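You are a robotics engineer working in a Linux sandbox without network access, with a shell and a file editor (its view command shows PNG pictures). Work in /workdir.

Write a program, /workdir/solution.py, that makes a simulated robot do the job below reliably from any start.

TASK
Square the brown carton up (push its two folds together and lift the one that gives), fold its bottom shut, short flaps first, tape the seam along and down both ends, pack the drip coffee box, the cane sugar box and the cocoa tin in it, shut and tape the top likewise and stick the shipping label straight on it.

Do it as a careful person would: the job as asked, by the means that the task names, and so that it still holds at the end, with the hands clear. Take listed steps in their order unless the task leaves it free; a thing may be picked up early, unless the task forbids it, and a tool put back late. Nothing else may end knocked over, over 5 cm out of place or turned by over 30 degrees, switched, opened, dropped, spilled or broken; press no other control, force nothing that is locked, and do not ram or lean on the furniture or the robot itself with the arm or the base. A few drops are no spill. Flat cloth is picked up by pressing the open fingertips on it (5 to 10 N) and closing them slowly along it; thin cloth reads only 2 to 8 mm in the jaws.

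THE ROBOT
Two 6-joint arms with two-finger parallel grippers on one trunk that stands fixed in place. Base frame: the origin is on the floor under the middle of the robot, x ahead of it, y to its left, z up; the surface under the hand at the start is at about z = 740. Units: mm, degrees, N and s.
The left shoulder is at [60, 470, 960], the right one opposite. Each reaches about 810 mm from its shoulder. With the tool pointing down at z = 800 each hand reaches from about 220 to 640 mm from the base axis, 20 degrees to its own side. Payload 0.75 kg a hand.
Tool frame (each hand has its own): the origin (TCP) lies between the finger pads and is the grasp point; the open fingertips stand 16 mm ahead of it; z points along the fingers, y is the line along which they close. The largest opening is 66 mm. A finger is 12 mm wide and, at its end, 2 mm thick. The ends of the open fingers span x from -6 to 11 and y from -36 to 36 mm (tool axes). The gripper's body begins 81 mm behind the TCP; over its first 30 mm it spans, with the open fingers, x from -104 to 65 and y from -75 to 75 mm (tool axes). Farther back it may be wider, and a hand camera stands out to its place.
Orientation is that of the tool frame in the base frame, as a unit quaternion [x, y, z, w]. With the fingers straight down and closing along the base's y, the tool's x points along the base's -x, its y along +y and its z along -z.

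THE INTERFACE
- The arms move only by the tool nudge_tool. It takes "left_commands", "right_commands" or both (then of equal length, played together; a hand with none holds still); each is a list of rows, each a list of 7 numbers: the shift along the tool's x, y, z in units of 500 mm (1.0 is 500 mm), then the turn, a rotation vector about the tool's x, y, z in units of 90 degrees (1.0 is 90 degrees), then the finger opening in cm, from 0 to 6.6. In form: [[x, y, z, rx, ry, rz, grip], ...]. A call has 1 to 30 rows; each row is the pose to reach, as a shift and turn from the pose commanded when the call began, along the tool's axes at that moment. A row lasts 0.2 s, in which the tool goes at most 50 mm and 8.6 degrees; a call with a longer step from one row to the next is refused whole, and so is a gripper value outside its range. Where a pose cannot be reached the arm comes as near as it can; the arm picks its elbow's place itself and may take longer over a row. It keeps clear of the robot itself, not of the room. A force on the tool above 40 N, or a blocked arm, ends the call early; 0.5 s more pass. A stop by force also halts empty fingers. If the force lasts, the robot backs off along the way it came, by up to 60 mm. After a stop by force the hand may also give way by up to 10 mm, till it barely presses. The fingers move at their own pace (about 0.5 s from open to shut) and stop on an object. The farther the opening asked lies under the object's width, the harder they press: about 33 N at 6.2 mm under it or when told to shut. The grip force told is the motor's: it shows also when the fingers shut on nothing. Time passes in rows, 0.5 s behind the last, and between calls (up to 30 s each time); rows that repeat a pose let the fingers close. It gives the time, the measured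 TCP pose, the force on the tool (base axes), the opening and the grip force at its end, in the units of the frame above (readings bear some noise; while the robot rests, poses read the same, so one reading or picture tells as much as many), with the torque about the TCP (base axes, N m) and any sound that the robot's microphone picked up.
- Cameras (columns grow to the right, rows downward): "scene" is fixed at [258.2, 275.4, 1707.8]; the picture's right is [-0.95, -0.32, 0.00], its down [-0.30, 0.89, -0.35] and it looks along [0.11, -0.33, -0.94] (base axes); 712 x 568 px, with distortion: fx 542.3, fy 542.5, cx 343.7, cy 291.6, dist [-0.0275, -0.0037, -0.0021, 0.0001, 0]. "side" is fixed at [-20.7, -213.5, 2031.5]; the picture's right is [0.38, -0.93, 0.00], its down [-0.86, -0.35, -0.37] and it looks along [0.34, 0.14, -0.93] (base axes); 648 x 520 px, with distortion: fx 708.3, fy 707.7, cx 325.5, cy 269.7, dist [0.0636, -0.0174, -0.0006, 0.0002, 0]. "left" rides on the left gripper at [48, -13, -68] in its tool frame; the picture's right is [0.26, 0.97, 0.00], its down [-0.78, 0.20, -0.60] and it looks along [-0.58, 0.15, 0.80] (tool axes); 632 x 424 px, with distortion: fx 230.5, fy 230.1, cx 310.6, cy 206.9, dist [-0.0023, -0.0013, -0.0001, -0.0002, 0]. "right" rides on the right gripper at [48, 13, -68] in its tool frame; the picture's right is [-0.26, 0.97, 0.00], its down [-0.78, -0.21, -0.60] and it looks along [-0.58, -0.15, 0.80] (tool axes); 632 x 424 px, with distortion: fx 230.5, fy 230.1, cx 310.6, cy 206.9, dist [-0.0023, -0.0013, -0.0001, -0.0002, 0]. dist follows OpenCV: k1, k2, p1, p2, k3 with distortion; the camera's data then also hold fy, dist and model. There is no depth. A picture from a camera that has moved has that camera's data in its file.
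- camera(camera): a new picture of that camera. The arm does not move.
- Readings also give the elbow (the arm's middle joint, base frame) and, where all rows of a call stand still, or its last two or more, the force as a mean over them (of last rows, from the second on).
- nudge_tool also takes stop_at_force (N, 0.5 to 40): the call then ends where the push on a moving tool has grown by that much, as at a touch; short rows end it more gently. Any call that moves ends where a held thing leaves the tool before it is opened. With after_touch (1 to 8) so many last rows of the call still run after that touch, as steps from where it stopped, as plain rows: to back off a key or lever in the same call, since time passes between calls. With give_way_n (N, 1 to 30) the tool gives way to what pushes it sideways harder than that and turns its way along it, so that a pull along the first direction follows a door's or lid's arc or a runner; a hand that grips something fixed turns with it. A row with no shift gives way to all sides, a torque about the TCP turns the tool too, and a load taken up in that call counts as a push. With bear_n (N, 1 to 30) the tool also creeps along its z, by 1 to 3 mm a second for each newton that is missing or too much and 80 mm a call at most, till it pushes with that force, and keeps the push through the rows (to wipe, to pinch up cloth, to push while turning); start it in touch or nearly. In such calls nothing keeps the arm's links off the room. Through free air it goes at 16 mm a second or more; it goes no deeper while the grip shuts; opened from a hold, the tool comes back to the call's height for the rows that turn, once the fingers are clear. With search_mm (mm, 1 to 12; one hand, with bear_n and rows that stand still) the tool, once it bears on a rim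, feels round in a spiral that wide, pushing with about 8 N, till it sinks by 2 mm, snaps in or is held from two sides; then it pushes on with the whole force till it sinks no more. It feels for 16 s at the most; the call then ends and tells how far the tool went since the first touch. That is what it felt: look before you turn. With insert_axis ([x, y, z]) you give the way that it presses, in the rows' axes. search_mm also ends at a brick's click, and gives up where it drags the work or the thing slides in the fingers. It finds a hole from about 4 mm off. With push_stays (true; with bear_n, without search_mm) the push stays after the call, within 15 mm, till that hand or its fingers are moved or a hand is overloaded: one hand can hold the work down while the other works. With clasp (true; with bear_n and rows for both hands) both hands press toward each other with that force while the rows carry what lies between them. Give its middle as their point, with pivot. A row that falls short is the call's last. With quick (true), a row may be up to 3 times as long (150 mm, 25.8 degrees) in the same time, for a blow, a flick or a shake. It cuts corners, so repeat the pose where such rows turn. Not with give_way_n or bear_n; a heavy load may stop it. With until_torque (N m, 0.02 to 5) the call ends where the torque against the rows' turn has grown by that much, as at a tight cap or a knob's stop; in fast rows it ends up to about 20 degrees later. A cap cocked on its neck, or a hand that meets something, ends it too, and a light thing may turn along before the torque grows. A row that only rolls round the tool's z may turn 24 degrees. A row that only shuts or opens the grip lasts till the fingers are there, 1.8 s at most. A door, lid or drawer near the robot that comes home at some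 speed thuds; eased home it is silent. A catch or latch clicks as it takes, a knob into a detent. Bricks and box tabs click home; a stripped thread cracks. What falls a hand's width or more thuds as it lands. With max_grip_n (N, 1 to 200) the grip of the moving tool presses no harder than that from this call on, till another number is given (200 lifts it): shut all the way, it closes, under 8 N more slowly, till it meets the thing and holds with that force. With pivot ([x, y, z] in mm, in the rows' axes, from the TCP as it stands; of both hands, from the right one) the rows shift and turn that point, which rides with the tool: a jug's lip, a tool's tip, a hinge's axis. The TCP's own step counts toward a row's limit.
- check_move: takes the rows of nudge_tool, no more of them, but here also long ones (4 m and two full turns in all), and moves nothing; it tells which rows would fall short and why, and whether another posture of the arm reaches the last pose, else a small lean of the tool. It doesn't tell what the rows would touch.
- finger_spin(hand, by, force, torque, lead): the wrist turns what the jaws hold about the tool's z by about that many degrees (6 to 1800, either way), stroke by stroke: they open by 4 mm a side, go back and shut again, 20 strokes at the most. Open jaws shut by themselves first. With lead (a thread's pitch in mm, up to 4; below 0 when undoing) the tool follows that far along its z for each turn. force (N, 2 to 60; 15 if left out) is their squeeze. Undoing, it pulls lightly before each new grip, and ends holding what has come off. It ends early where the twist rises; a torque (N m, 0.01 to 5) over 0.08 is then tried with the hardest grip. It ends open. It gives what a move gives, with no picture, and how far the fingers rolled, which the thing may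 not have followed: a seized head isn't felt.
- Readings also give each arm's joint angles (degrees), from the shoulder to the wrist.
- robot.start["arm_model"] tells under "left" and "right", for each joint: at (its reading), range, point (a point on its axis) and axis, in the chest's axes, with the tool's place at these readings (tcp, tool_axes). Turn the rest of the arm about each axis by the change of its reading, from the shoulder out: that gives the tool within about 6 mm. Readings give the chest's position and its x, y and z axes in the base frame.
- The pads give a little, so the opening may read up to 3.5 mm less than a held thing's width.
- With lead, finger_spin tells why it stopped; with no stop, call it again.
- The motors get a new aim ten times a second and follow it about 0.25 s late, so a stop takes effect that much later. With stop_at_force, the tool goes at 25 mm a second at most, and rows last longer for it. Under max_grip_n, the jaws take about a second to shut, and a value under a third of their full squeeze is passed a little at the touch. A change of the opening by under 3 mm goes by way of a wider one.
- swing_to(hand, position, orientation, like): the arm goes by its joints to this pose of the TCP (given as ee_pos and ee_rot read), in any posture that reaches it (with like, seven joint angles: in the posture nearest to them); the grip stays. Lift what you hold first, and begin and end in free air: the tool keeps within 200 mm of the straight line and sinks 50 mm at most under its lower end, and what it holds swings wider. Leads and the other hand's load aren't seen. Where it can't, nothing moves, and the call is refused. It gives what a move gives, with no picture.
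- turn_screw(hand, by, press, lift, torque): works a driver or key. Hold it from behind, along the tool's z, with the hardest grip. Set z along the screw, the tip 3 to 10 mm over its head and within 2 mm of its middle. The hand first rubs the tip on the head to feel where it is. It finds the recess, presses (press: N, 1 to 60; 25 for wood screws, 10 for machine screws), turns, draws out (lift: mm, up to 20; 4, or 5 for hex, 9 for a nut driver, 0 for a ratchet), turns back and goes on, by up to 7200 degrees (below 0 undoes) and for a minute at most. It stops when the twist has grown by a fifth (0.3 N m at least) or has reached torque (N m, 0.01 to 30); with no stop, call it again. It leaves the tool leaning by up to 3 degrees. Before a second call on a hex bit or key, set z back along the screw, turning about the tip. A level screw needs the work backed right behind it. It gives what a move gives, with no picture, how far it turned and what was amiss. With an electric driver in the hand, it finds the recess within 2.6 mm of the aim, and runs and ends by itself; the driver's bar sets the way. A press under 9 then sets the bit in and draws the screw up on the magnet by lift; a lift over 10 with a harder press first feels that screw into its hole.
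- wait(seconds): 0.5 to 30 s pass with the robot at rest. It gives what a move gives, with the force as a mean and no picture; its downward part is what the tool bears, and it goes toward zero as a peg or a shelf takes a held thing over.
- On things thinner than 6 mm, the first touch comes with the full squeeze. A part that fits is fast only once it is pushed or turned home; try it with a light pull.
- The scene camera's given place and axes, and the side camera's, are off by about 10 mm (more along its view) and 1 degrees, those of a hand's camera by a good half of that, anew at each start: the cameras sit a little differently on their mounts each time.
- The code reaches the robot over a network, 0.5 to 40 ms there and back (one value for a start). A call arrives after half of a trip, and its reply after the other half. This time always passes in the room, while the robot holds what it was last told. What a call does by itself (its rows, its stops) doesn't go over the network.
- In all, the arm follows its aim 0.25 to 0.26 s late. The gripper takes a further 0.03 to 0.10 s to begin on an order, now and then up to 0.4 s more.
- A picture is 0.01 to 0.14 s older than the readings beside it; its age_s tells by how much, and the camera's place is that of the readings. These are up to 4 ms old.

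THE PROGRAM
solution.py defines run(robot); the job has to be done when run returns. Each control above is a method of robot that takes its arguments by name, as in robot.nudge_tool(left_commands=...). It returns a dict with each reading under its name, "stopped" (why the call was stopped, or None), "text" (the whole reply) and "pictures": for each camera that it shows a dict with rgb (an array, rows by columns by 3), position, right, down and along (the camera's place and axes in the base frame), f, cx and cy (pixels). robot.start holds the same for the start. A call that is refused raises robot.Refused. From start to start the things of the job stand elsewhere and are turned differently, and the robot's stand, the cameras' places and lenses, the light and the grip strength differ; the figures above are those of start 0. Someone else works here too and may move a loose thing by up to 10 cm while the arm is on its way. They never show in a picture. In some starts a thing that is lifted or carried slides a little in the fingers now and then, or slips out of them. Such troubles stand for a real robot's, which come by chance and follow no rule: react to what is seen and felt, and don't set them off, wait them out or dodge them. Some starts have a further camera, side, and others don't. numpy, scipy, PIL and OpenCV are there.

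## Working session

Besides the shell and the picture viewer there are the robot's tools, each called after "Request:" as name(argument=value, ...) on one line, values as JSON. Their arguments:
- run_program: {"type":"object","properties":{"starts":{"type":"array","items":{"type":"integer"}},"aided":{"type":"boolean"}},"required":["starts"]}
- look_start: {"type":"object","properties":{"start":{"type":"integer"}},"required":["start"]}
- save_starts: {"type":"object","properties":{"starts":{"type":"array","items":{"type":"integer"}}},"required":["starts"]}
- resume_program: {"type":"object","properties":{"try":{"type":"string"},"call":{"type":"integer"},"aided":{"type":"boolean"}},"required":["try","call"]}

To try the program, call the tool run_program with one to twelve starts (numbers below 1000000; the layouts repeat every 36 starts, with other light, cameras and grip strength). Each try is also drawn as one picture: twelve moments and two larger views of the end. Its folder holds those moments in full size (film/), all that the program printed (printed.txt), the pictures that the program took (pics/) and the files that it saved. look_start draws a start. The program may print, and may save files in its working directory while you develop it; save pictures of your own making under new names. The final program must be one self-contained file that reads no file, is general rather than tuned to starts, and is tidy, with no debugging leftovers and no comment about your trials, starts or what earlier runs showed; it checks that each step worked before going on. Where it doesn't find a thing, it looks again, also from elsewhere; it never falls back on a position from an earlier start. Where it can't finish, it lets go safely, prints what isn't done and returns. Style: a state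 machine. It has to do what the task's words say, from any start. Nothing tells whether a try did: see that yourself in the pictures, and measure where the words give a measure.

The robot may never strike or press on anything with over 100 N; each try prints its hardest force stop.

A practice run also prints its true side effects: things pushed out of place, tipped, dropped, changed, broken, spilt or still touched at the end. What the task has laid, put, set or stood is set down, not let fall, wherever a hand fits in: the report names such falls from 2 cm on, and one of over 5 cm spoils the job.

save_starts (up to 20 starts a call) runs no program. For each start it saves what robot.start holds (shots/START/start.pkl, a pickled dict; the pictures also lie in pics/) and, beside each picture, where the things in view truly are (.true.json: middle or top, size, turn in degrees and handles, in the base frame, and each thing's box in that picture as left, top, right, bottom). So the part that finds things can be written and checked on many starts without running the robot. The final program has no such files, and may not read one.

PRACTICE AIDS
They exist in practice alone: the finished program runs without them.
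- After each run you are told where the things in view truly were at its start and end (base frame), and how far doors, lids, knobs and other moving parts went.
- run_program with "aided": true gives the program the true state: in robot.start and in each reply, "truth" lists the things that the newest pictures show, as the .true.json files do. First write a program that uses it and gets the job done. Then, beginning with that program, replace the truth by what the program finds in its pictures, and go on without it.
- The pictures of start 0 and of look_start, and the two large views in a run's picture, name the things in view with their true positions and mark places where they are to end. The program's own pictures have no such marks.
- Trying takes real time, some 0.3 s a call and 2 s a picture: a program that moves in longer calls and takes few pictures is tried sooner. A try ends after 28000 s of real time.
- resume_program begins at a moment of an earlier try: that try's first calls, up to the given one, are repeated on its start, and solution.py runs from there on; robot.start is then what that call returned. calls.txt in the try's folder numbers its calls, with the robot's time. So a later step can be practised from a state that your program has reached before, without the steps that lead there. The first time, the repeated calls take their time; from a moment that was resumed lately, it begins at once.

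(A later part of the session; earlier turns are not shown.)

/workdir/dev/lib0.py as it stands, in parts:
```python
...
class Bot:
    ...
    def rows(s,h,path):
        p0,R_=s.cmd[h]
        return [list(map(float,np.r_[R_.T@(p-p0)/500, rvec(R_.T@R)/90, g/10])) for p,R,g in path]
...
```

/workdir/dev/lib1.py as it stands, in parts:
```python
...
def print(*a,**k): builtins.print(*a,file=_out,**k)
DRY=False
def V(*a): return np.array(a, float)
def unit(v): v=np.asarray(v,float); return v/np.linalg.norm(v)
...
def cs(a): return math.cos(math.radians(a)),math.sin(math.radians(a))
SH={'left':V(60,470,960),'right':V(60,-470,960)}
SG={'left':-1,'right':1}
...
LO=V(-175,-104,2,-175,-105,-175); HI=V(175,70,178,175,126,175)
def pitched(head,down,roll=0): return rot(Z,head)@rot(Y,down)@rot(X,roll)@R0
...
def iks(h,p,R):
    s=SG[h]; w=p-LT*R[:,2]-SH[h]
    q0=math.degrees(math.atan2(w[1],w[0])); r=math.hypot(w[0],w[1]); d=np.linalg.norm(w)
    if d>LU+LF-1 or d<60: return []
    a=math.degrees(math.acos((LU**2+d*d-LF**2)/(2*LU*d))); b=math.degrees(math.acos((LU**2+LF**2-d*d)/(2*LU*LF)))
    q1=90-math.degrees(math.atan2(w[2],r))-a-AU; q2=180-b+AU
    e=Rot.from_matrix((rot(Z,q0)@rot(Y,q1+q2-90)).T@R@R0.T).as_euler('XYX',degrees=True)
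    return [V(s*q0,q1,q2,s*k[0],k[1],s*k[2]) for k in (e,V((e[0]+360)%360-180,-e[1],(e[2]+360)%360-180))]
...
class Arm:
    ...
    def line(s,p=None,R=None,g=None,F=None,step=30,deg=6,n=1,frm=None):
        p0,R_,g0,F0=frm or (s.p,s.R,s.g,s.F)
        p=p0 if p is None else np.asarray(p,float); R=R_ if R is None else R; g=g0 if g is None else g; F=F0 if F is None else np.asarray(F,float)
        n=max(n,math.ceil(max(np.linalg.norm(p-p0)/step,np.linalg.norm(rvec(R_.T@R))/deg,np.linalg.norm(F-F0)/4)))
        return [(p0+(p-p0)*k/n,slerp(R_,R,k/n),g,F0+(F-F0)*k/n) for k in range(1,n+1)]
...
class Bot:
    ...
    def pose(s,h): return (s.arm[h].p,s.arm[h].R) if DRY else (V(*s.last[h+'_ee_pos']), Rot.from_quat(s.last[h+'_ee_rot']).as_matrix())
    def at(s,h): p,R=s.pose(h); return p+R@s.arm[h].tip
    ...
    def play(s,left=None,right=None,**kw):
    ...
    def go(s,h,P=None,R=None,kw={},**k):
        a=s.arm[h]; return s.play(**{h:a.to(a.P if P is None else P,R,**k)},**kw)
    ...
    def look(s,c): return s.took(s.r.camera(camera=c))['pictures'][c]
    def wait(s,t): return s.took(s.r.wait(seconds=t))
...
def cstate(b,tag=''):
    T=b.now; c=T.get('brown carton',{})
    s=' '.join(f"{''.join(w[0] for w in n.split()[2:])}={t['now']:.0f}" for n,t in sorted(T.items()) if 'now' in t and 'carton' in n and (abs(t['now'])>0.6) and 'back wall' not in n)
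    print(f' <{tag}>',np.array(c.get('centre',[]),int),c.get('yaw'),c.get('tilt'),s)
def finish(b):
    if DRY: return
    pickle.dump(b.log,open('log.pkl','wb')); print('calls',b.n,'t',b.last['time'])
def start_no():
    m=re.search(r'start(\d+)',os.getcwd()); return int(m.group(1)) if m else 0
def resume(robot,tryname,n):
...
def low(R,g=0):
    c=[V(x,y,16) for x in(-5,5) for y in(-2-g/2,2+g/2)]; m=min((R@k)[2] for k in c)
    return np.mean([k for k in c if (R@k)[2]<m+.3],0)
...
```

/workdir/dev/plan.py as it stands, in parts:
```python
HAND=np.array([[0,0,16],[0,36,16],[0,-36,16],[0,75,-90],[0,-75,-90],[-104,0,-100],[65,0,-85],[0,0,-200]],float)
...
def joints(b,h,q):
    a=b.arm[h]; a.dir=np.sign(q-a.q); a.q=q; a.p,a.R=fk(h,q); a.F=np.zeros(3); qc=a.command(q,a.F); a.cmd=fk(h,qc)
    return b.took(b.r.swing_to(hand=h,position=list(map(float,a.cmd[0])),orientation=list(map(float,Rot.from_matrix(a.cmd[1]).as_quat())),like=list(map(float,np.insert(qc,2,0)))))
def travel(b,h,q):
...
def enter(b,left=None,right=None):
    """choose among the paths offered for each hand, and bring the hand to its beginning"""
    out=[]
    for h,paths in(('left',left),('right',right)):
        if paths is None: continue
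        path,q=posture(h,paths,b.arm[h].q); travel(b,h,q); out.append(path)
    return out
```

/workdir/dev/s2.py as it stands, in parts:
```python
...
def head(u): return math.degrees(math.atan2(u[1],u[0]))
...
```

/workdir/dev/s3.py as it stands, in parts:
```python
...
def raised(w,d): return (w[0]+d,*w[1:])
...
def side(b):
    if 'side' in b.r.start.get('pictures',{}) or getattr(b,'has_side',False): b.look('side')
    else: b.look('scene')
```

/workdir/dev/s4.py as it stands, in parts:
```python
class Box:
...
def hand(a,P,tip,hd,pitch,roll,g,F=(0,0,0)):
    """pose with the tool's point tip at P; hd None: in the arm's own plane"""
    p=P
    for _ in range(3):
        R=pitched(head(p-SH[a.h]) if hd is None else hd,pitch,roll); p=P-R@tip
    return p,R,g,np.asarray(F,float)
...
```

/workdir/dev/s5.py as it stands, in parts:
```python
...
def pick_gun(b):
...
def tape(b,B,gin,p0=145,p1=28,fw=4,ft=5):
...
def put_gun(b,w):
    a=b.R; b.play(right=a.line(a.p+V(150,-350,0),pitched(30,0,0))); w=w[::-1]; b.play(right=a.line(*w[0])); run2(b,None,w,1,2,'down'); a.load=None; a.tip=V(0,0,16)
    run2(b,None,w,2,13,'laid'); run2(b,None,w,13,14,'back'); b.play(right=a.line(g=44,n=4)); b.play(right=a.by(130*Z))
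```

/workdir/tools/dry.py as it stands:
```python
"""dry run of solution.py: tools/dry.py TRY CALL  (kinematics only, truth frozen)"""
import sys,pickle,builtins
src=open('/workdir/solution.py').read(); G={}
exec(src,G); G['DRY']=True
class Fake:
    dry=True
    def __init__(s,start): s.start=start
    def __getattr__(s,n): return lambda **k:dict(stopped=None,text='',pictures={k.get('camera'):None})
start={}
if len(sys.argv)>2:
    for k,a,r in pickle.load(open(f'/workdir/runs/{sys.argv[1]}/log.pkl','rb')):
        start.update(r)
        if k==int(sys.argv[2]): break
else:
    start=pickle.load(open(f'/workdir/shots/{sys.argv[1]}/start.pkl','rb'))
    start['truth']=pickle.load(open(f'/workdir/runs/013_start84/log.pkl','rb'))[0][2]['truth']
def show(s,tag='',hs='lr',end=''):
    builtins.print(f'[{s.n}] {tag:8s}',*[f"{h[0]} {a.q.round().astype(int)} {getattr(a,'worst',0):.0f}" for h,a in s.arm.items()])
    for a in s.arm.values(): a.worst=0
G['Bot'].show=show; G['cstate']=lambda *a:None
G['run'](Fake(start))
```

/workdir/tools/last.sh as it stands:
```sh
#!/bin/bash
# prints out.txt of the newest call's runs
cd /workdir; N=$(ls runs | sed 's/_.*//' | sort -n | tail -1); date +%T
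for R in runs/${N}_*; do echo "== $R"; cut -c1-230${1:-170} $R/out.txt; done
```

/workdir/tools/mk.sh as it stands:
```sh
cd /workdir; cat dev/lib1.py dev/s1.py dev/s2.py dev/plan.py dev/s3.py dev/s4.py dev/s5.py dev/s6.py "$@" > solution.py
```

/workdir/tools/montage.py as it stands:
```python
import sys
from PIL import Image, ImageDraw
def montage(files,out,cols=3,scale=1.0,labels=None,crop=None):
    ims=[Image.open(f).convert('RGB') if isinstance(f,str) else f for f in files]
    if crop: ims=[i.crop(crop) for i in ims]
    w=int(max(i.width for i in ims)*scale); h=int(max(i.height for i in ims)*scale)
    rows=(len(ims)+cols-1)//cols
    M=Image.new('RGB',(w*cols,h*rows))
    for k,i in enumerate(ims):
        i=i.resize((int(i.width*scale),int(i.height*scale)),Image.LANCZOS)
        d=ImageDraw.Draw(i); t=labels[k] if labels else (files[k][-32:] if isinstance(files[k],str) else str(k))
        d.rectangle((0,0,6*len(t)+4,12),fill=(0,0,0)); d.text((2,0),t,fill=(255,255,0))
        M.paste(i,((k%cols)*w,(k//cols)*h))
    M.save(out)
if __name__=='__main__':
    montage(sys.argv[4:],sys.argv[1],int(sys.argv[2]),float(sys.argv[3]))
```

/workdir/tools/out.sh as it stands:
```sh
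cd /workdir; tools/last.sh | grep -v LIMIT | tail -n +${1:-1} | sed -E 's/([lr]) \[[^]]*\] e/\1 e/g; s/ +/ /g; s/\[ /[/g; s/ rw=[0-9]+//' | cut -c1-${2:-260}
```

Request:
resume_program(try="046_start120", call=306, aided=true)

```text
start 120: the program crashed; ended at 604 s after 84 calls; force stops 0; side effects: mo gun is still touched; picture: runs/047_start120/film.png
truly, at the start (base frame, mm): brown carton middle [433.0, -47.0, 742.0], turned -90.0 degrees; drip coffee box middle [317.0, 152.0, 761.0], turned -160.0 degrees; brown carton inside top [388.0, -47.0, 818.0], turned -90.0 degrees; cane sugar box middle [403.0, 263.0, 755.0], turned -139.0 degrees; cocoa tin middle [599.0, 94.0, 760.0], turned 92.0 degrees; shipping label middle [531.0, 258.0, 815.0], turned -90.0 degrees; brown carton front bottom flap middle [344.0, -47.0, 742.0], turned to 0.0 degrees (shut 90.0, open 0.0); brown carton left bottom flap middle [348.0, -17.0, 748.0], turned to 0.0 degrees (shut 90.0, open 0.0); brown carton back bottom flap middle [344.0, -197.0, 751.0], turned to 0.0 degrees (shut 90.0, open 0.0); brown carton left wall middle [433.0, -17.0, 748.0], turned to 2.0 degrees (shut 90.0, open 0.0); brown carton back wall middle [433.0, -197.0, 751.0], turned to 178.0 degrees (shut 90.0, open 0.0); brown carton left top flap middle [518.0, -17.0, 748.0], turned to 0.0 degrees (shut 90.0, open 0.0); brown carton front top flap middle [522.0, -47.0, 742.0], turned to 0.0 degrees (shut 90.0, open 0.0); brown carton back top flap middle [522.0, -197.0, 751.0], turned to 0.0 degrees (shut 90.0, open 0.0); label feeder middle [564.0, 258.0, 777.0], turned -90.0 degrees
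truly, at the end (base frame, mm): brown carton middle [439.0, 44.0, 792.0], turned -52.0 degrees; cane sugar box middle [356.0, 31.0, 804.0], turned -50.0 degrees; cocoa tin middle [416.0, -42.0, 767.0], turned -5.0 degrees; shipping label middle [531.0, 258.0, 815.0], turned -90.0 degrees; brown carton left top flap middle [337.0, 51.0, 839.0], turned to 90.0 degrees (shut 90.0, open 0.0); red tape gun middle [422.0, -57.0, 997.0], turned 65.0 degrees; brown carton back top flap middle [349.0, -28.0, 843.0], turned to 90.3 degrees (shut 90.0, open 0.0); brown carton front top flap middle [409.0, 21.0, 843.0], turned to 89.9 degrees (shut 90.0, open 0.0); brown carton left wall middle [313.0, 81.0, 792.0], turned to 89.4 degrees (shut 90.0, open 0.0); brown carton back wall middle [319.0, -51.0, 792.0], turned to 90.6 degrees (shut 90.0, open 0.0); brown carton left bottom flap middle [337.0, 51.0, 745.0], turned to 89.7 degrees (shut 90.0, open 0.0); brown carton right top flap middle [421.0, -58.0, 839.0], turned to 90.0 degrees (shut 90.0, open 0.0); brown carton back bottom flap middle [349.0, -28.0, 742.0], turned to 90.0 degrees (shut 90.0, open 0.0); brown carton front bottom flap middle [409.0, 21.0, 742.0], turned to 90.0 degrees (shut 90.0, open 0.0); brown carton right bottom flap middle [421.0, -58.0, 745.0], turned to 89.7 degrees (shut 90.0, open 0.0); brown carton right wall middle [445.0, -88.0, 792.0], turned to 89.4 degrees (shut 90.0, open 0.0)
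truly, parts that move: brown carton front bottom flap turns from 90 (shut) to 0 (open) degrees: 0 at the start, 0 to 90.2 on the way, 90 at the end; brown carton left bottom flap turns from 90 (shut) to 0 (open) degrees: 0 at the start, 0 to 90 on the way, 89.7 at the end; brown carton back bottom flap turns from 90 (shut) to 0 (open) degrees: 0 at the start, 0 to 90.3 on the way, 90 at the end; brown carton left wall turns from 90 (shut) to 0 (open) degrees: 2 at the start, 2 to 89.5 on the way, 89.4 at the end; brown carton back wall turns from 90 (shut) to 0 (open) degrees: 178 at the start, 90.5 to 178 on the way, 90.6 at the end; brown carton left top flap turns from 90 (shut) to 0 (open) degrees: 0 at the start, -57.3 to 104.4 on the way, 90 at the end; brown carton front top flap turns from 90 (shut) to 0 (open) degrees: 0 at the start, -51.1 to 90.3 on the way, 89.9 at the end; brown carton back top flap turns from 90 (shut) to 0 (open) degrees: 0 at the start, -46.2 to 90.3 on the way, 90.3 at the end
Traceback (most recent call last):
  File "solution.py", line 615, in run
    gin,w=pick_gun(b); tape(b,B,gin); put_gun(b,w); c,u=pose(b,c3,H); b.look('left'); cstate(b)
                       ~~~~^^^^^^^^^
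  File "solution.py", line 534, in tape
    b.play(L.line(*hand(L,B.at(-70,90,60),mid,hd,32,0,0))); b.play(L.line(*hand(L,B.at(0,62,25),mid,hd,32,0,0))); b.play(L.line(*hand(L,B.at(0,62,6),mid,hd,32,0,0,-10*Z),step=6)); b.show('pin',end=''); cstate(b); b.look('left')
    ~~~~~~^^^^^^^^^^^^^^^^^^^^^^^^^^^^^^^^^^^^^^^^^^^^^^^^
  File "solution.py", line 103, in play
    return s.send(rows,**kw)
           ~~~~~~^^^^^^^^^^^
  File "solution.py", line 114, in send
    if 'out of reach' in l: raise RuntimeError(f'{s.n} {l}')
                            ^^^^^^^^^^^^^^^^^^^^^^^^^^^^^^^^
RuntimeError: 390 left hand out of reach, approached as far as the arm can: row 1 (row 1: the arm can't take that pose from this posture; short by 14.0 mm and 4.0 degrees)
```

```bash
cd /workdir; tools/out.sh 1 170 | sed -E 's/ (bbf|fbf|lbf|rbf|lw)=[0-9]+//g; s/F\[[^]]*\]//g' | grep -v -E 'cross|\] (l|carry|half|at|out|free) |settle| roll true'
```

```text
21:31:56
== runs/047_start120
[315] short l e[5.5 -4.1 11.2]  r e[0.4 0.8 1.9]  <> [443 35 792] -55.0 90 btf=-23 ftf=-26 ltf=104 rtf=105
[317] back l e[1.6 0.7 1. ]  r e[0.5 0.5 3.4]  <> [443 35 792] -55.0 90 btf=-23 ftf=-26 ltf=65 rtf=61
[320] over l e[-1.4 0.9 0. ]  r e[-1. 2. 2.5]  <> [443 35 792] -55.0 90 btf=-23 ftf=-26 ltf=60 rtf=61
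[321] down l e[7. 2.7 10.2]  r e[-1. 1.1 4.2]  <> [444 37 792] -54.0 90 btf=-10 ftf=-13 ltf=104 rtf=94
[322] roll l e[1.8 -4.1 11.3]  r e[-0.8 -1.8 1.1]  <> [444 37 792] -54.0 90 btf=18 ftf=14 ltf=98 rtf=96
[323] roll l e[0.8 -2.5 8.4]  r e[-1. -1.9 -1.9]  <> [444 37 792] -54.0 90 btf=42 ftf=41 ltf=97 rtf=93
[324] pinch l e[3.2 -3.2 6.2]  r e[-2.5 1.3 -1.4]  <> [444 37 792] -54.0 90 btf=51 ftf=55 ltf=97 rtf=92
[325] pinch l e[4.1 -2.5 6.3]  r e[-3.9 -0.6 -3.8]  <> [444 37 793] -54.0 90 btf=64 ftf=67 ltf=97 rtf=95
[333] long l e[0.3 -0.3 -2. ]  r e[2.7 -1.4 -1.3]  <> [441 45 792] -52.0 90 btf=37 ftf=50 ltf=87 rtf=86
[334] long l e[0.3 0.6 -2.9]  r e[2.2 -0.2 -0.4]  <> [441 45 792] -52.0 90 btf=63 ftf=78 ltf=89 rtf=89
[335] long l e[1.3 0.7 7.7]  r e[4.1 -0.3 -1.2]  <> [441 45 792] -52.0 90 btf=90 ftf=90 ltf=90 rtf=90
[379.9 -4. 792. ] -51.766174822553054 -51.721252012077265
[343] hold l e[-0.5 0.9 0.1]  r e[2.1 -1.2 6.1]  <> [440 44 792] -52.0 90 btf=52 ftf=52 ltf=87 rtf=87
[344] hold l e[-0.1 -1.2 0.9]  r e[2.2 -1.3 6.8]  <> [440 44 792] -52.0 90 btf=68 ftf=65 ltf=88 rtf=88
[345] hold l e[-0.5 -3. 10.5]  r e[2.4 -1.3 7.2]  <> [440 44 792] -52.0 90 btf=90 ftf=88 ltf=90 rtf=90
[380.5 -4.6 792. ] -51.766174822553054 -51.244701135311416
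table at 739.9001598500606
[359] rolled l e[-0.1 -3.6 10.5]  r e[-0.5 5. 0.8]  <> [440 43 792] -52.0 90 btf=90 ftf=89 rtf=90
[360] lift l e[-0.1 -3.6 10.5]  r e[-2.5 3.5 -3.5]  <> [440 43 792] -52.0 90 btf=90 ftf=89 rtf=90
[361] lift l e[-0.1 -3.6 10.5]  r e[0.6 -0.9 0.3]  <> [440 43 792] -52.0 90 btf=90 ftf=89 rtf=90
 lift h [-31.8 -12.3 -1.1] pivot -2.4 inplane -5.7 21.8 27.9
 gun roller [509.2 -430.8 861.9] tcp in gun [-201.9 23.7 -2.5] turn [-0.1 2.4 4.7] 21.8 []
364 hover true -138 47 v -3 psi 146 est -123 49 want -126 45 145 0 0 M -0.25 pry 0.0
lateral [np.float64(-0.21072748693778354)]
367 before true -173 -59 v -2 psi 145 est -157 -54 want -156 -56 145 0 0 M -0.17 pry 0.0
368 near true -149 -61 v -3 psi 145 est -133 -56 want -132 -56 145 0 0 M -0.20 pry 0.0
382 upright true -84 26 v -1 psi 104 est -83 26 want -97 19 100 0 0 M 0.01 pry 0.0
385 run true -78 12 v 1 psi 91 est -82 11 want -83 12 90 0 5 M 0.24 pry 0.0 rip
386 run true -60 12 v 1 psi 91 est -65 12 want -65 12 90 0 5 M 0.29 pry 0.0
387 run true -39 12 v 0 psi 91 est -43 12 want -42 12 90 0 5 M 0.18 pry 0.0 rip
388 run true -18 11 v 2 psi 90 est -21 12 want -20 12 90 0 5 M 0.18 pry 0.0 rip
 <left off> [439 44 792] -52.0 90 btf=90 ftf=90 ltf=90 rtf=90
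calls 390 t 604.1
```

```bash
cd /workdir; python3 - <<'E'
s=open('dev/lib1.py').read()
s=s.replace("if 'out of reach' in l: raise RuntimeError(f'{s.n} {l}')","if 'out of reach' in l:\n                    print('SHORT',s.n,len(rows[l.split()[0]][i:i+per]) if l.split()[0] in rows else 0,l[40:200])\n                    if 'body' in l: raise RuntimeError(l)")
open('dev/lib1.py','w').write(s)
s=open('dev/s5.py').read()
s=s.replace("b.play(L.line(*hand(L,B.at(-70,90,60),mid,hd,32,0,0))); b.play(L.line(*hand(L,B.at(0,62,25),mid,hd,32,0,0)));","b.play(L.line(*hand(L,B.at(-70,90,60),mid,None,58,0,0))); b.play(L.line(*hand(L,B.at(-60,90,60),mid,hd,45,0,0))); b.play(L.line(*hand(L,B.at(0,62,25),mid,hd,32,0,0)));")
open('dev/s5.py','w').write(s)
E
cat > dev/e20.py <<'E'
def run(robot):
    b=resume(robot,'047_start120',348)
    try:
        c3=V(375,-15,795); H=-56
        B=Box(V(380.5,-4.6,792),V(*cs(-51.5),0),839); b.things=[(B.c,-51.5,(108,78),855)]
        gin,w=pick_gun(b); tape(b,B,gin); put_gun(b,w); c,u=pose(b,c3,H); cstate(b)
        a=b.L; mid=V(0,0,16)
        for P,hd,p in((B.at(-90,0,90),None,55),(V(430,258,880),0,50),(V(480,330,860),-70,40)):
            enter(b,[[hand(a,P,mid,hd,p,0,66)]]); b.play(a.line(g=66,n=3)); b.look('left'); b.things=[]
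        print(b.T['shipping label'],b.T['label feeder'])
    finally: finish(b)
E
sed -n 345,350p runs/047_start120/calls.txt | tr '\n' ';'; tools/mk.sh dev/e20.py; python3 tools/dry.py 047_start120 348 2>&1 | cut -c1-120 | grep -E 'ROOM|CLEAR|Error|round|pin'
```

```text
345 543.5 s nudge_tool;346 543.5 s camera;347 544.5 s wait;348 544.5 s camera;349 545.5 s wait;350 548.0 s swing_to;[390] pin      l [  31   45   79   68   64 -115] 505 r [ 55  10 115  28 -38 -27] 0
[407] round    l [  31   45   79   68   64 -115] 0 r [  92   59   46   80  -55 -139] 580
{'name': 'shipping label', 'centre': [531.0, 258.0, 815.0], 'size': [64.0, 100.0, 0.0], 'yaw': -90.0, 'tilt': 0, 'foot_t
```

Request:
resume_program(try="047_start120", call=348, aided=true)

```text
start 120: the program ran to its end; ended at 668 s after 90 calls; force stops 0; side effects: none; picture: runs/048_start120/film.png
truly, at the start (base frame, mm): brown carton middle [433.0, -47.0, 742.0], turned -90.0 degrees; drip coffee box middle [317.0, 152.0, 761.0], turned -160.0 degrees; brown carton inside top [388.0, -47.0, 818.0], turned -90.0 degrees; cane sugar box middle [403.0, 263.0, 755.0], turned -139.0 degrees; cocoa tin middle [599.0, 94.0, 760.0], turned 92.0 degrees; shipping label middle [531.0, 258.0, 815.0], turned -90.0 degrees; brown carton front bottom flap middle [344.0, -47.0, 742.0], turned to 0.0 degrees (shut 90.0, open 0.0); brown carton left bottom flap middle [348.0, -17.0, 748.0], turned to 0.0 degrees (shut 90.0, open 0.0); brown carton back bottom flap middle [344.0, -197.0, 751.0], turned to 0.0 degrees (shut 90.0, open 0.0); brown carton left wall middle [433.0, -17.0, 748.0], turned to 2.0 degrees (shut 90.0, open 0.0); brown carton back wall middle [433.0, -197.0,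 751.0], turned to 178.0 degrees (shut 90.0, open 0.0); brown carton left top flap middle [518.0, -17.0, 748.0], turned to 0.0 degrees (shut 90.0, open 0.0); brown carton front top flap middle [522.0, -47.0, 742.0], turned to 0.0 degrees (shut 90.0, open 0.0); brown carton back top flap middle [522.0, -197.0, 751.0], turned to 0.0 degrees (shut 90.0, open 0.0); label feeder middle [564.0, 258.0, 777.0], turned -90.0 degrees
truly, at the end (base frame, mm): brown carton middle [440.0, 44.0, 792.0], turned -52.0 degrees; drip coffee box middle [355.0, 34.0, 768.0], turned 129.0 degrees; cane sugar box middle [357.0, 31.0, 804.0], turned -50.0 degrees; cocoa tin middle [416.0, -42.0, 767.0], turned -5.0 degrees; shipping label middle [531.0, 258.0, 815.0], turned -90.0 degrees; label feeder middle [564.0, 258.0, 777.0], turned -90.0 degrees; red tape gun middle [472.0, -453.0, 769.0], turned 10.0 degrees; scrap tray middle [423.0, 605.0, 754.0], turned -90.0 degrees; brown carton left wall middle [314.0, 81.0, 792.0], turned to 89.4 degrees (shut 90.0, open 0.0); brown carton left top flap middle [337.0, 51.0, 839.0], turned to 89.8 degrees (shut 90.0, open 0.0); brown carton front top flap middle [409.0, 21.0, 843.0], turned to 90.1 degrees (shut 90.0, open 0.0); brown carton left bottom flap middle [337.0, 51.0, 745.0], turned to 89.7 degrees (shut 90.0, open 0.0); brown carton front bottom flap middle [409.0, 21.0, 742.0], turned to 90.0 degrees (shut 90.0, open 0.0); brown carton back top flap middle [349.0, -28.0, 843.0], turned to 90.0 degrees (shut 90.0, open 0.0); brown carton right top flap middle [421.0, -58.0, 839.0], turned to 89.8 degrees (shut 90.0, open 0.0); brown carton right wall middle [445.0, -88.0, 792.0], turned to 89.4 degrees (shut 90.0, open 0.0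)
truly, parts that move: brown carton front bottom flap turns from 90 (shut) to 0 (open) degrees: 0 at the start, 0 to 90 on the way, 90 at the end; brown carton left bottom flap turns from 90 (shut) to 0 (open) degrees: 0 at the start, 0 to 89.7 on the way, 89.7 at the end; brown carton back bottom flap turns from 90 (shut) to 0 (open) degrees: 0 at the start, 0 to 90.1 on the way, 90 at the end; brown carton left wall turns from 90 (shut) to 0 (open) degrees: 2 at the start, 2 to 89.5 on the way, 89.4 at the end; brown carton back wall turns from 90 (shut) to 0 (open) degrees: 178 at the start, 90.5 to 178 on the way, 90.6 at the end; brown carton left top flap turns from 90 (shut) to 0 (open) degrees: 0 at the start, -30.3 to 104.4 on the way, 89.8 at the end; brown carton front top flap turns from 90 (shut) to 0 (open) degrees: 0 at the start, -26 to 90.3 on the way, 90.1 at the end; brown carton back top flap turns from 90 (shut) to 0 (open) degrees: 0 at the start, -23.4 to 90.3 on the way, 90 at the end
```

```bash
cd /workdir; tools/out.sh 8 250 | sed -E 's/ (bbf|fbf|lbf|rbf|lw)=[0-9]+//g; s/F\[[^]]*\]//g' | grep -v -E 'cross|\] (l|carry|half|at|out|free) |settle| roll true'; python3 tools/montage.py view/m.png 2 0.9 $(ls runs/048*/pics/*left.png | tail -4)
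```

```text
 gun roller [508.4 -430.3 862.6] tcp in gun [-201.8 23.5 -3.1] turn [-0.1 2.4 5.1] 21.6 []
363 hover true -138 43 v -4 psi 145 est -122 48 want -126 45 145 0 0 M -0.30 pry 0.0
lateral [np.float64(-3.5743457173402975)]
366 before true -173 -59 v 0 psi 145 est -157 -53 want -156 -56 145 0 0 M -0.26 pry 0.0
367 near true -148 -60 v -1 psi 145 est -132 -55 want -132 -56 145 0 0 M -0.17 pry 0.0
380 upright true -82 18 v 3 psi 104 est -83 26 want -97 19 100 0 0 M 0.02 pry -0.3
384 run true -74 12 v 0 psi 92 est -81 13 want -83 12 90 0 5 M 0.28 pry -0.8 rip
385 run true -60 11 v 5 psi 92 est -66 12 want -65 12 90 0 5 M 0.21 pry -0.8
386 run true -36 12 v 4 psi 92 est -44 12 want -42 12 90 0 5 M 0.19 pry -0.8 rip
387 run true -12 12 v 2 psi 92 est -21 12 want -20 12 90 0 5 M 0.19 pry -0.8 rip
 <left off> [439 44 792] -52.0 90 btf=90 ftf=90 ltf=90 rtf=90
[392] pin l e[2.6 -3.5 8.8]  r e[-0.1 2.1 -0. ]  <> [439 44 792] -52.0 90 btf=90 ftf=90 ltf=90 rtf=90
394 run true 15 12 v 4 psi 79 est 5 13 want 5 12 76 0 5 M 0.01 pry -0.8 rip
395 run true 38 12 v 2 psi 62 est 31 12 want 30 12 60 0 5 M -0.31 pry -0.8 rip
396 run true 63 12 v 2 psi 45 est 55 11 want 55 12 44 0 5 M -0.32 pry -0.8 rip
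397 run true 84 12 v 8 psi 29 est 78 10 want 78 12 28 0 5 M -0.52 pry -0.8 rip
402 round true 129 -6 v 9 psi 29 est 128 -5 want 126 -4 28 0 0 M 0.29 pry 0.0
404 down true 122 -16 v 9 psi 31 est 128 -20 want 120 -9 28 -4 0 M 0.74 pry 4.0
405 down true 121 -20 v 7 psi 29 est 114 -16 want 120 -20 28 -4 0 M 0.66 pry 3.2
406 down true 123 -36 v 8 psi 31 est 120 -30 want 120 -32 28 -4 0 M 0.81 pry 3.2 rip
407 down true 123 -52 v 9 psi 31 est 126 -52 want 120 -44 28 -4 0 M 0.82 pry 6.4 rip
408 down true 122 -57 v 7 psi 29 est 120 -58 want 120 -56 28 -4 0 M 0.75 pry 7.0 snap rip
409 cut true 122 -58 v 4 psi 35 est 121 -58 want 120 -56 34 -4 0 M 0.78 pry 7.9
410 cut true 123 -59 v 4 psi 41 est 121 -57 want 120 -56 40 -4 0 M 0.85 pry 8.5
411 cut true 122 -59 v 4 psi 47 est 120 -56 want 120 -56 46 -4 0 M 0.85 pry 8.8
412 cut true 125 -62 v 5 psi 53 est 121 -57 want 120 -56 52 -4 0 M 0.72 pry 8.8 snap
413 away true 167 -57 v 4 psi 54 est 163 -54 want 160 -56 52 0 0 M 0.32 pry 9.1
414 away true 174 68 v 5 psi 71 est 170 72 want 170 70 70 0 0 M 0.21 pry 9.1
 <> [440 44 792] -52.0 90 btf=90 ftf=90 ltf=90 rtf=90
[418] down l e[0.6 -2.7 7. ]  r e[-2.7 0.7 -0.7]  <> [440 44 792] -52.0 90 btf=90 ftf=90 ltf=90 rtf=90
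[419] laid l e[0.6 -2.8 7.9]  r e[0.4 -6.9 2.2]  <> [440 44 792] -52.0 90 btf=90 ftf=90 ltf=90 rtf=90
[420] back l e[0.7 -3. 8.7]  r e[2.8 0.8 3.5]  <> [440 44 792] -52.0 90 btf=90 ftf=90 ltf=90 rtf=90
[379.4 -3.5 792. ] -52.148919467879296 -51.72121530455304
 <> [440 44 792] -52.0 90 btf=90 ftf=90 ltf=90 rtf=90
{'name': 'shipping label', 'centre': [531.0, 258.0, 815.0], 'size': [64.0, 100.0, 0.0], 'yaw': -90.0, 'tilt': 0, 'foot_top_z': [814.0, 816.0]} {'name': 'label feeder', 'centre': [564.0, 258.0, 777.0], 'size': [120.0, 118.0, 75.0], 'yaw': -90.0, 'tilt
calls 438 t 668.2
```

View /workdir/view/m.png

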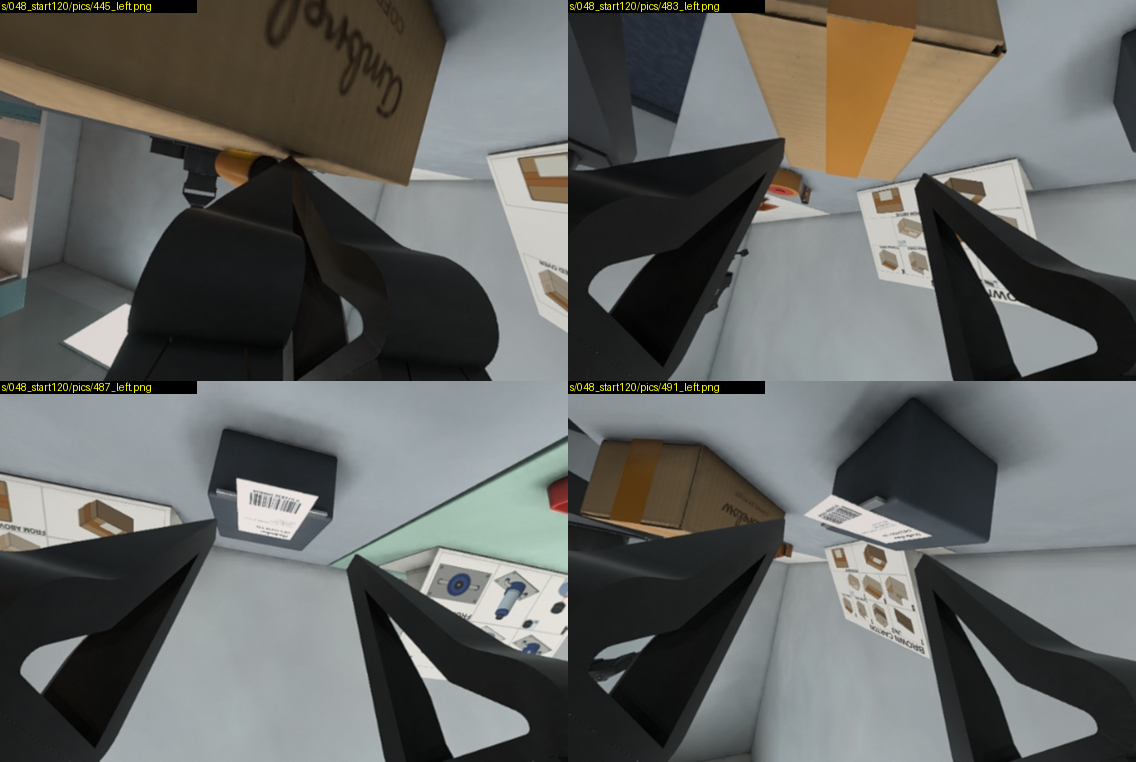

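```bash
cd /workdir
cat > dev/s7.py <<'E'
def lab(b,tag,*cams):
    for c in cams: b.look(c)
    if cams: b.wait(.5)
    t=b.now.get('shipping label',{}); b.show(tag,end=''); print(' g',b.last['left_finger_gap'],t.get('centre'),t.get('yaw'),t.get('tilt'),t.get('foot_top_z'),*b.heard); b.heard=[]
def pick_label(b,p=20):
    a=b.L; a.tip=mid=V(0,0,16); t=b.T['shipping label']; c=V(*t['centre']); hd=t['yaw']+90; d=V(*cs(hd),0); n=np.cross(Z,d); alt=[]
    for ro in(90,-90):
        k=lambda s,z,g,v=0,pp=p:hand(a,c+d*(s-50)+Z*z+n*v,mid,hd,pp,ro,g)
        alt.append([k(-30,70,0),k(45,20,0,-47,28),k(45,-14,0,-47,28),k(45,20,0,-47,28),k(-30,30,0),k(-25,0,30),k(15,0,30),k(15,0,0),k(14,12,0),k(8,30,0),k(-10,60,0),k(-60,90,0)])
    l,=enter(b,alt); go=lambda w,**k:b.play(a.line(*w,**k))
    go(l[0]); go(l[1]); go(l[2],step=5); dz=0 if DRY else b.at('left')[2]-817; print('dz',dz); l=[raised(w,dz*Z) for w in l]
    for w in l[3:6]: go(w,step=15)
    go(l[6],step=8); lab(b,'in','left'); go(l[7],n=5); lab(b,'shut')
    for w in l[8:]: go(w,step=6 if w is not l[-1] else 15); lab(b,'lift','left' if w is l[9] else 'side')
    return 90 if l[0][1][2,1]*pitched(hd,p,90)[2,1]>0 else -90
E
sed -i 's#dev/s6.py#dev/s6.py dev/s7.py#' tools/mk.sh
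cat > dev/e21.py <<'E'
def run(robot):
    b=resume(robot,'048_start120',438)
    try:
        B=Box(V(379.4,-3.5,792),V(*cs(-52),0),845); b.things=[(B.c,-52,(108,78),855)]; b.heard=[]
        ro=pick_label(b); a=b.L; r=b.R; r.tip=mid=V(0,0,16); hd=head(B.u)
        k=lambda u,z,g=0,p=25:hand(a,B.at(u,40,z),mid,hd,p,ro,g); kr=lambda u,z,F=0,v=40:hand(r,B.at(u,v,z),mid,None,55,0,0,-F*Z)
        enter(b,right=[[kr(60,70,v=-70)]]); b.play(right=r.line(g=66,n=3))
        b.play(a.line(*k(-44,75))); lab(b,'over','right','left')
        b.play(a.line(*k(-40,35),step=8)); lab(b,'near','right'); b.play(a.line(*k(-38,14),step=5)); lab(b,'low','right')
        b.play(right=r.line(*kr(25,30))); b.play(right=r.line(*kr(25,1,4),step=6)); lab(b,'pressed')
        b.play(right=r.line(*kr(5,1,4),step=5)); b.play(a.line(g=14,n=4)); lab(b,'open','left')
        b.play(a.line(*k(-75,12,14),step=5)); lab(b,'out','left'); b.play(a.line(*k(-120,70,66,45))); lab(b,'away','left')
    finally: finish(b)
E
tools/mk.sh dev/e21.py; python3 tools/dry.py 048_start120 438 2>&1 | cut -c1-100
```

```text
dz 0
[449] in       l [  42   35  127 -131   57   75] 572 r [ -2   8 115   0  58 164] 586
 g 65.7 [531.0, 258.0, 815.0] -90.0 0 [814.0, 816.0]
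[450] shut     l [  42   35  127 -131   57   75] 323 r [ -2   8 115   0  58 164] 0
 g 65.7 [531.0, 258.0, 815.0] -90.0 0 [814.0, 816.0]
[453] lift     l [  42   32  128 -130   56   74] 322 r [ -2   8 115   0  58 164] 0
 g 65.7 [531.0, 258.0, 815.0] -90.0 0 [814.0, 816.0]
[456] lift     l [  43   28  129 -128   55   71] 318 r [ -2   8 115   0  58 164] 0
 g 65.7 [531.0, 258.0, 815.0] -90.0 0 [814.0, 816.0]
[459] lift     l [  46   21  133 -123   53   67] 310 r [ -2   8 115   0  58 164] 0
 g 65.7 [531.0, 258.0, 815.0] -90.0 0 [814.0, 816.0]
[462] lift     l [  53   12  139 -113   55   62] 289 r [ -2   8 115   0  58 164] 0
 g 65.7 [531.0, 258.0, 815.0] -90.0 0 [814.0, 816.0]
LIMIT left [  52.    14.2  124.4 -180.1   23.6   90.1]
[469] over     l [  52   14  124 -180   24   90] 334 r [ 51   8 113   0  24   0] 382
 g 65.7 [531.0, 258.0, 815.0] -90.0 0 [814.0, 816.0]
LIMIT left [  52.    15.3  124.5 -180.1   24.8   90. ]
LIMIT left [  52.    16.4  124.5 -180.1   25.9   90. ]
LIMIT left [  52.    17.6  124.5 -180.1   27.1   90. ]
LIMIT left [  52.    18.7  124.5 -180.1   28.2   90. ]
LIMIT left [  52.    19.9  124.4 -180.1   29.3   90. ]
LIMIT left [  52.    21.1  124.3 -180.1   30.4   90. ]
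[472] near     l [  52   21  124 -180   30   90] 334 r [ 51   8 113   0  24   0] 0
 g 65.7 [531.0, 258.0, 815.0] -90.0 0 [814.0, 816.0]
LIMIT left [  52.    21.9  124.3 -180.1   31.1   90. ]
LIMIT left [  52.    22.6  124.2 -180.1   31.8   90. ]
LIMIT left [  52.    23.4  124.1 -180.1   32.5   90. ]
LIMIT left [  52.    24.1  124.  -180.    33.1   90. ]
LIMIT left [  52.    24.9  123.9 -180.    33.8   90. ]
[475] low      l [  52   25  124 -180   34   90] 336 r [ 51   8 113   0  24   0] 0
 g 65.7 [531.0, 258.0, 815.0] -90.0 0 [814.0, 816.0]
[477] pressed  l [  52   25  124 -180   34   90] 0 r [52 34 87  0 24  0] 482
 g 65.7 [531.0, 258.0, 815.0] -90.0 0 [814.0, 816.0]
LIMIT left [  52.    24.9  123.9 -180.    33.8   90. ]
LIMIT left [  52.    24.9  123.9 -180.    33.8   90. ]
LIMIT left [  52.    24.9  123.9 -180.    33.8   90. ]
LIMIT left [  52.    24.9  123.9 -180.    33.8   90. ]
[481] open     l [  52   25  124 -180   34   90] 336 r [54 34 86  0 25  0] 483
 g 65.7 [531.0, 258.0, 815.0] -90.0 0 [814.0, 816.0]
LIMIT left [  52.    24.5  124.9 -180.    34.4   90. ]
LIMIT left [  52.   24.  126. -180.   35.   90.]
LIMIT left [  52.    23.6  127.  -180.    35.6   90. ]
LIMIT left [  52.    23.2  128.  -180.    36.2   90. ]
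LIMIT left [  52.    22.8  129.1 -180.    36.8   90. ]
LIMIT left [  52.    22.4  130.1 -180.    37.4   90. ]
LIMIT left [  52.    21.9  131.1 -180.    38.    90. ]
LIMIT left [  52.    21.5  132.1 -180.    38.6   90. ]
[484] out      l [  52   22  132 -180   39   90] 332 r [54 34 86  0 25  0] 0
 g 65.7 [531.0, 258.0, 815.0] -90.0 0 [814.0, 816.0]
LIMIT left [  52.    15.4  132.5 -180.1   27.9   90. ]
LIMIT left [  52.     9.8  132.  -180.1   16.8   90.1]
LIMIT left [  52.     5.   130.6 -180.3    5.6   90.2]
LIMIT left [  52.     1.1  128.4 -179.7   -5.4   89.7]
[487] away     l [  52    1  128 -180   -5   90] 316 r [54 34 86  0 25  0] 0
 g 65.7 [531.0, 258.0, 815.0] -90.0 0 [814.0, 816.0]
```

```bash
cd /workdir; python3 - <<'E'
s=open('dev/s7.py').read()
s=s.replace("def pick_label(b,p=20):","def pick_label(b,B,p=20):").replace("k(-60,90,0)])","k(-60,90,0),hand(a,B.at(-44,40,75),mid,head(B.u),25,ro,0)])").replace("l,=enter(b,alt); go","l,=enter(b,alt); l=l[:-1]; go")
open('dev/s7.py','w').write(s)
s=open('dev/e21.py').read()
s=s.replace("pick_label(b)","pick_label(b,B)").replace("k(-120,70,66,45)","k(-120,70,66,25)")
open('dev/e21.py','w').write(s)
E
tools/mk.sh dev/e21.py; python3 tools/dry.py 048_start120 438 2>&1 | cut -c1-100 | grep -E 'LIMIT|ROOM|CLEAR|in  |low'
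```

```text
[449] in       l [  42   35  127   49  -57 -105] 572 r [ -2   8 115   0  58 164] 586
[475] low      l [ 52  25 124   0 -34 -90] 336 r [ 51   8 113   0  24   0] 0
```

Request:
resume_program(try="048_start120", call=438, aided=true)

```text
start 120: the program ran to its end; ended at 722 s after 49 calls; force stops 0; side effects: mo label is still touched; picture: runs/049_start120/film.png
truly, at the start (base frame, mm): brown carton middle [433.0, -47.0, 742.0], turned -90.0 degrees; drip coffee box middle [317.0, 152.0, 761.0], turned -160.0 degrees; brown carton inside top [388.0, -47.0, 818.0], turned -90.0 degrees; cane sugar box middle [403.0, 263.0, 755.0], turned -139.0 degrees; cocoa tin middle [599.0, 94.0, 760.0], turned 92.0 degrees; shipping label middle [531.0, 258.0, 815.0], turned -90.0 degrees; brown carton front bottom flap middle [344.0, -47.0, 742.0], turned to 0.0 degrees (shut 90.0, open 0.0); brown carton left bottom flap middle [348.0, -17.0, 748.0], turned to 0.0 degrees (shut 90.0, open 0.0); brown carton back bottom flap middle [344.0, -197.0, 751.0], turned to 0.0 degrees (shut 90.0, open 0.0); brown carton left wall middle [433.0, -17.0, 748.0], turned to 2.0 degrees (shut 90.0, open 0.0); brown carton back wall middle [433.0, -197.0, 751.0], turned to 178.0 degrees (shut 90.0, open 0.0); brown carton left top flap middle [518.0, -17.0, 748.0], turned to 0.0 degrees (shut 90.0, open 0.0); brown carton front top flap middle [522.0, -47.0, 742.0], turned to 0.0 degrees (shut 90.0, open 0.0); brown carton back top flap middle [522.0, -197.0, 751.0], turned to 0.0 degrees (shut 90.0, open 0.0); label feeder middle [564.0, 258.0, 777.0], turned -90.0 degrees
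truly, at the end (base frame, mm): brown carton middle [437.0, 55.0, 792.0], turned -51.0 degrees; shipping label middle [407.0, 41.0, 845.0], turned -142.0 degrees; brown carton front top flap middle [407.0, 31.0, 843.0], turned to 90.1 degrees (shut 90.0, open 0.0); brown carton right top flap middle [420.0, -48.0, 839.0], turned to 89.7 degrees (shut 90.0, open 0.0); brown carton back top flap middle [348.0, -19.0, 843.0], turned to 89.9 degrees (shut 90.0, open 0.0); brown carton left top flap middle [335.0, 60.0, 839.0], turned to 89.7 degrees (shut 90.0, open 0.0); brown carton right wall middle [444.0, -77.0, 792.0], turned to 89.4 degrees (shut 90.0, open 0.0); brown carton front bottom flap middle [407.0, 31.0, 742.0], turned to 90.0 degrees (shut 90.0, open 0.0); brown carton left wall middle [311.0, 89.0, 792.0], turned to 89.4 degrees (shut 90.0, open 0.0); brown carton back wall middle [318.0, -43.0, 792.0], turned to 90.6 degrees (shut 90.0, open 0.0); label feeder middle [564.0, 258.0, 777.0], turned -90.0 degrees; leaflet middle [812.0, -122.0, 873.0], turned -90.0 degrees
truly, parts that move: brown carton front bottom flap turns from 90 (shut) to 0 (open) degrees: 0 at the start, 0 to 90 on the way, 90 at the end; brown carton left bottom flap turns from 90 (shut) to 0 (open) degrees: 0 at the start, 0 to 89.7 on the way, 89.7 at the end; brown carton back bottom flap turns from 90 (shut) to 0 (open) degrees: 0 at the start, 0 to 0 on the way, 0 at the end; brown carton left wall turns from 90 (shut) to 0 (open) degrees: 2 at the start, 2 to 89.5 on the way, 89.4 at the end; brown carton back wall turns from 90 (shut) to 0 (open) degrees: 178 at the start, 90.5 to 178 on the way, 90.6 at the end; brown carton left top flap turns from 90 (shut) to 0 (open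) degrees: 0 at the start, 0 to 90 on the way, 89.7 at the end; brown carton front top flap turns from 90 (shut) to 0 (open) degrees: 0 at the start, 0 to 90.1 on the way, 90.1 at the end; brown carton back top flap turns from 90 (shut) to 0 (open) degrees: 0 at the start, 0 to 90.3 on the way, 89.9 at the end
```

```bash
cd /workdir; tools/out.sh 1 250 | sed -E 's/F\[[^]]*\]//g'; ls runs/049*/pics/*.png | tail -16 | xargs -n1 basename | tr '\n' ' '; python3 tools/montage.py view/m.png 3 0.62 $(ls runs/049*/pics/*left.png runs/049*/pics/*right.png | sort | tail -9)
```

```text
21:49:50
== runs/049_start120
dz 1.4016852156443065
[449] in l e[-0.6 -0. -1.1]  r e[5.8 -3.1 10.1]  g 30.0 [531.0, 258.0, 815.0] -90.0 0 [814.0, 816.0]
[450] shut l e[1.6 -0.5 6.9]  r e[5.8 -3.2 10.2]  g 0.4 [532.0, 258.0, 820.0] -90.0 0 [815.0, 826.0]
[453] lift l e[-0.7 2.1 -0.6]  r e[5.9 -3.2 10.3]  g 0.3 [529.0, 260.0, 824.0] -91.0 6 [815.0, 832.0]
[456] lift l e[-0.5 1.6 -3.5]  r e[5.9 -3.3 10.4]  g 0.3 [522.0, 260.0, 831.0] -91.0 18 [815.0, 847.0]
[459] lift l e[-1.8 -0.2 -1.3]  r e[6.1 -3.5 10.4]  g 0.3 [499.0, 259.0, 855.0] -91.0 31 [829.0, 880.0]
[462] lift l e[-0.8 0.5 -1.8]  r e[6.1 -3.5 10.4]  g 0.3 [450.0, 259.0, 884.0] -91.0 31 [859.0, 909.0]
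[469] over l e[-0.1 -0. -0.6]  r e[-0.4 -1.1 -1.9]  g 0.3 [404.0, 38.0, 894.0] -142.0 36 [865.0, 923.0]
[472] near l e[0.1 -0.5 4.2]  r e[-0.9 -1.2 -2.3]  g 0.3 [409.0, 31.0, 866.0] -143.0 25 [845.0, 888.0]
[475] low l e[-0.7 1.4 -0.2]  r e[-1.1 -1.2 -2.6]  g 0.3 [411.0, 29.0, 854.0] -143.0 2 [845.0, 863.0]
[477] pressed l e[0.9 2.5 -0.6]  r e[-0.6 0.7 5.3]  g 0.3 [413.0, 30.0, 853.0] -142.0 2 [845.0, 862.0]
[481] open l e[3.3 2.9 -0.1]  r e[15.2 -7.1 5.4]  g 14.2 [414.0, 34.0, 850.0] -141.0 0 [845.0, 855.0]
[484] out l e[2.5 2.6 1.6]  r e[15.1 -6.8 5.4]  g 14.2 [414.0, 34.0, 845.0] -141.0 0 [845.0, 846.0]
[487] away l e[1. 2.6 0. ]  r e[8.6 -0.5 5.3]  g 66.0 [407.0, 41.0, 845.0] -142.0 1 [845.0, 846.0]
calls 487 t 721.9
493_left.png 504_left.png 508_side.png 511_left.png 514_side.png 517_side.png 523_right.png 524_left.png 527_right.png 530_right.png 537_left.png 540_left.png 543_left.png 
```

View /workdir/view/m.png

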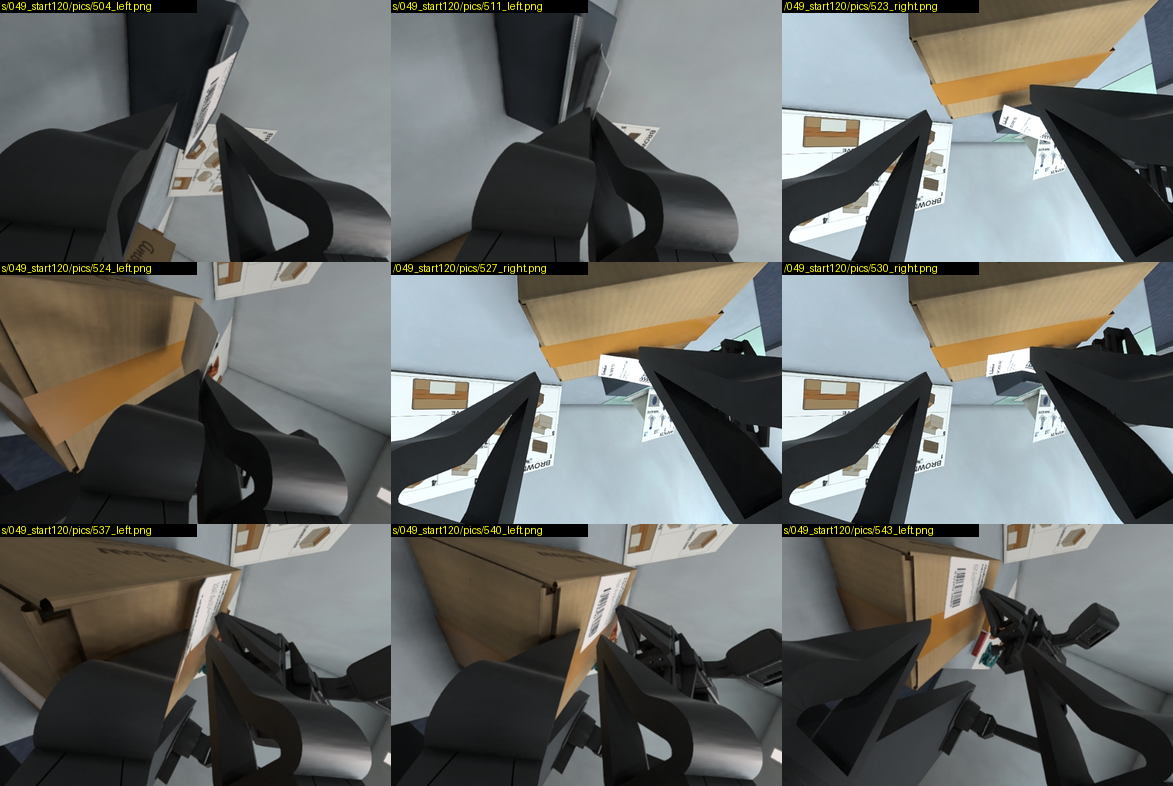

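```bash
cd /workdir
cat > dev/e22.py <<'E'
def run(robot):
    b=Bot(robot); rng=np.random.default_rng(start_no())
    try:
        for h in SH: joints(b,h,V(5,-25,100,0,50,0))
        b.look('scene'); side(b); b.wait(.5); T=b.T
        p=V(*T['brown carton back wall']['pivot']); q=V(*T['brown carton left wall']['pivot']); c=(p+q)/2+unit(q-p)*75; print(T)
        for h in SH:
            a=b.arm[h]; n=0; own=head(c-SH[h])
            while n<15:
                R=pitched(own+rng.uniform(-50,50),rng.uniform(25,95),rng.choice([0,0,45,-45,90,-90,150,-150])+rng.uniform(-10,10))
                cam=c+rng.normal(0,25,3)*V(1,1,0)-R@unit(V(-.33,.08*-SG[h],.94))*rng.uniform(270,400); p=cam-R@V(48,13*SG[h],-68)
                Q=[q for q in iks(h,p,R) if (q>LO+8).all() and (q<HI-8).all() and abs(q[3])<110]
                P=p+HAND@R.T
                if not Q or P[:,2].min()<885 or P[:,0].max()>570: continue
                try: travel(b,h,Q[rng.integers(len(Q))])
                except robot.Refused as e: print('refused',e); continue
                b.wait(.5); b.look(h); n+=1
            travel(b,h,V(5,-25,100,0,50,0))
    finally: finish(b)
E
tools/mk.sh dev/e22.py
```

```text
(no output)
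```

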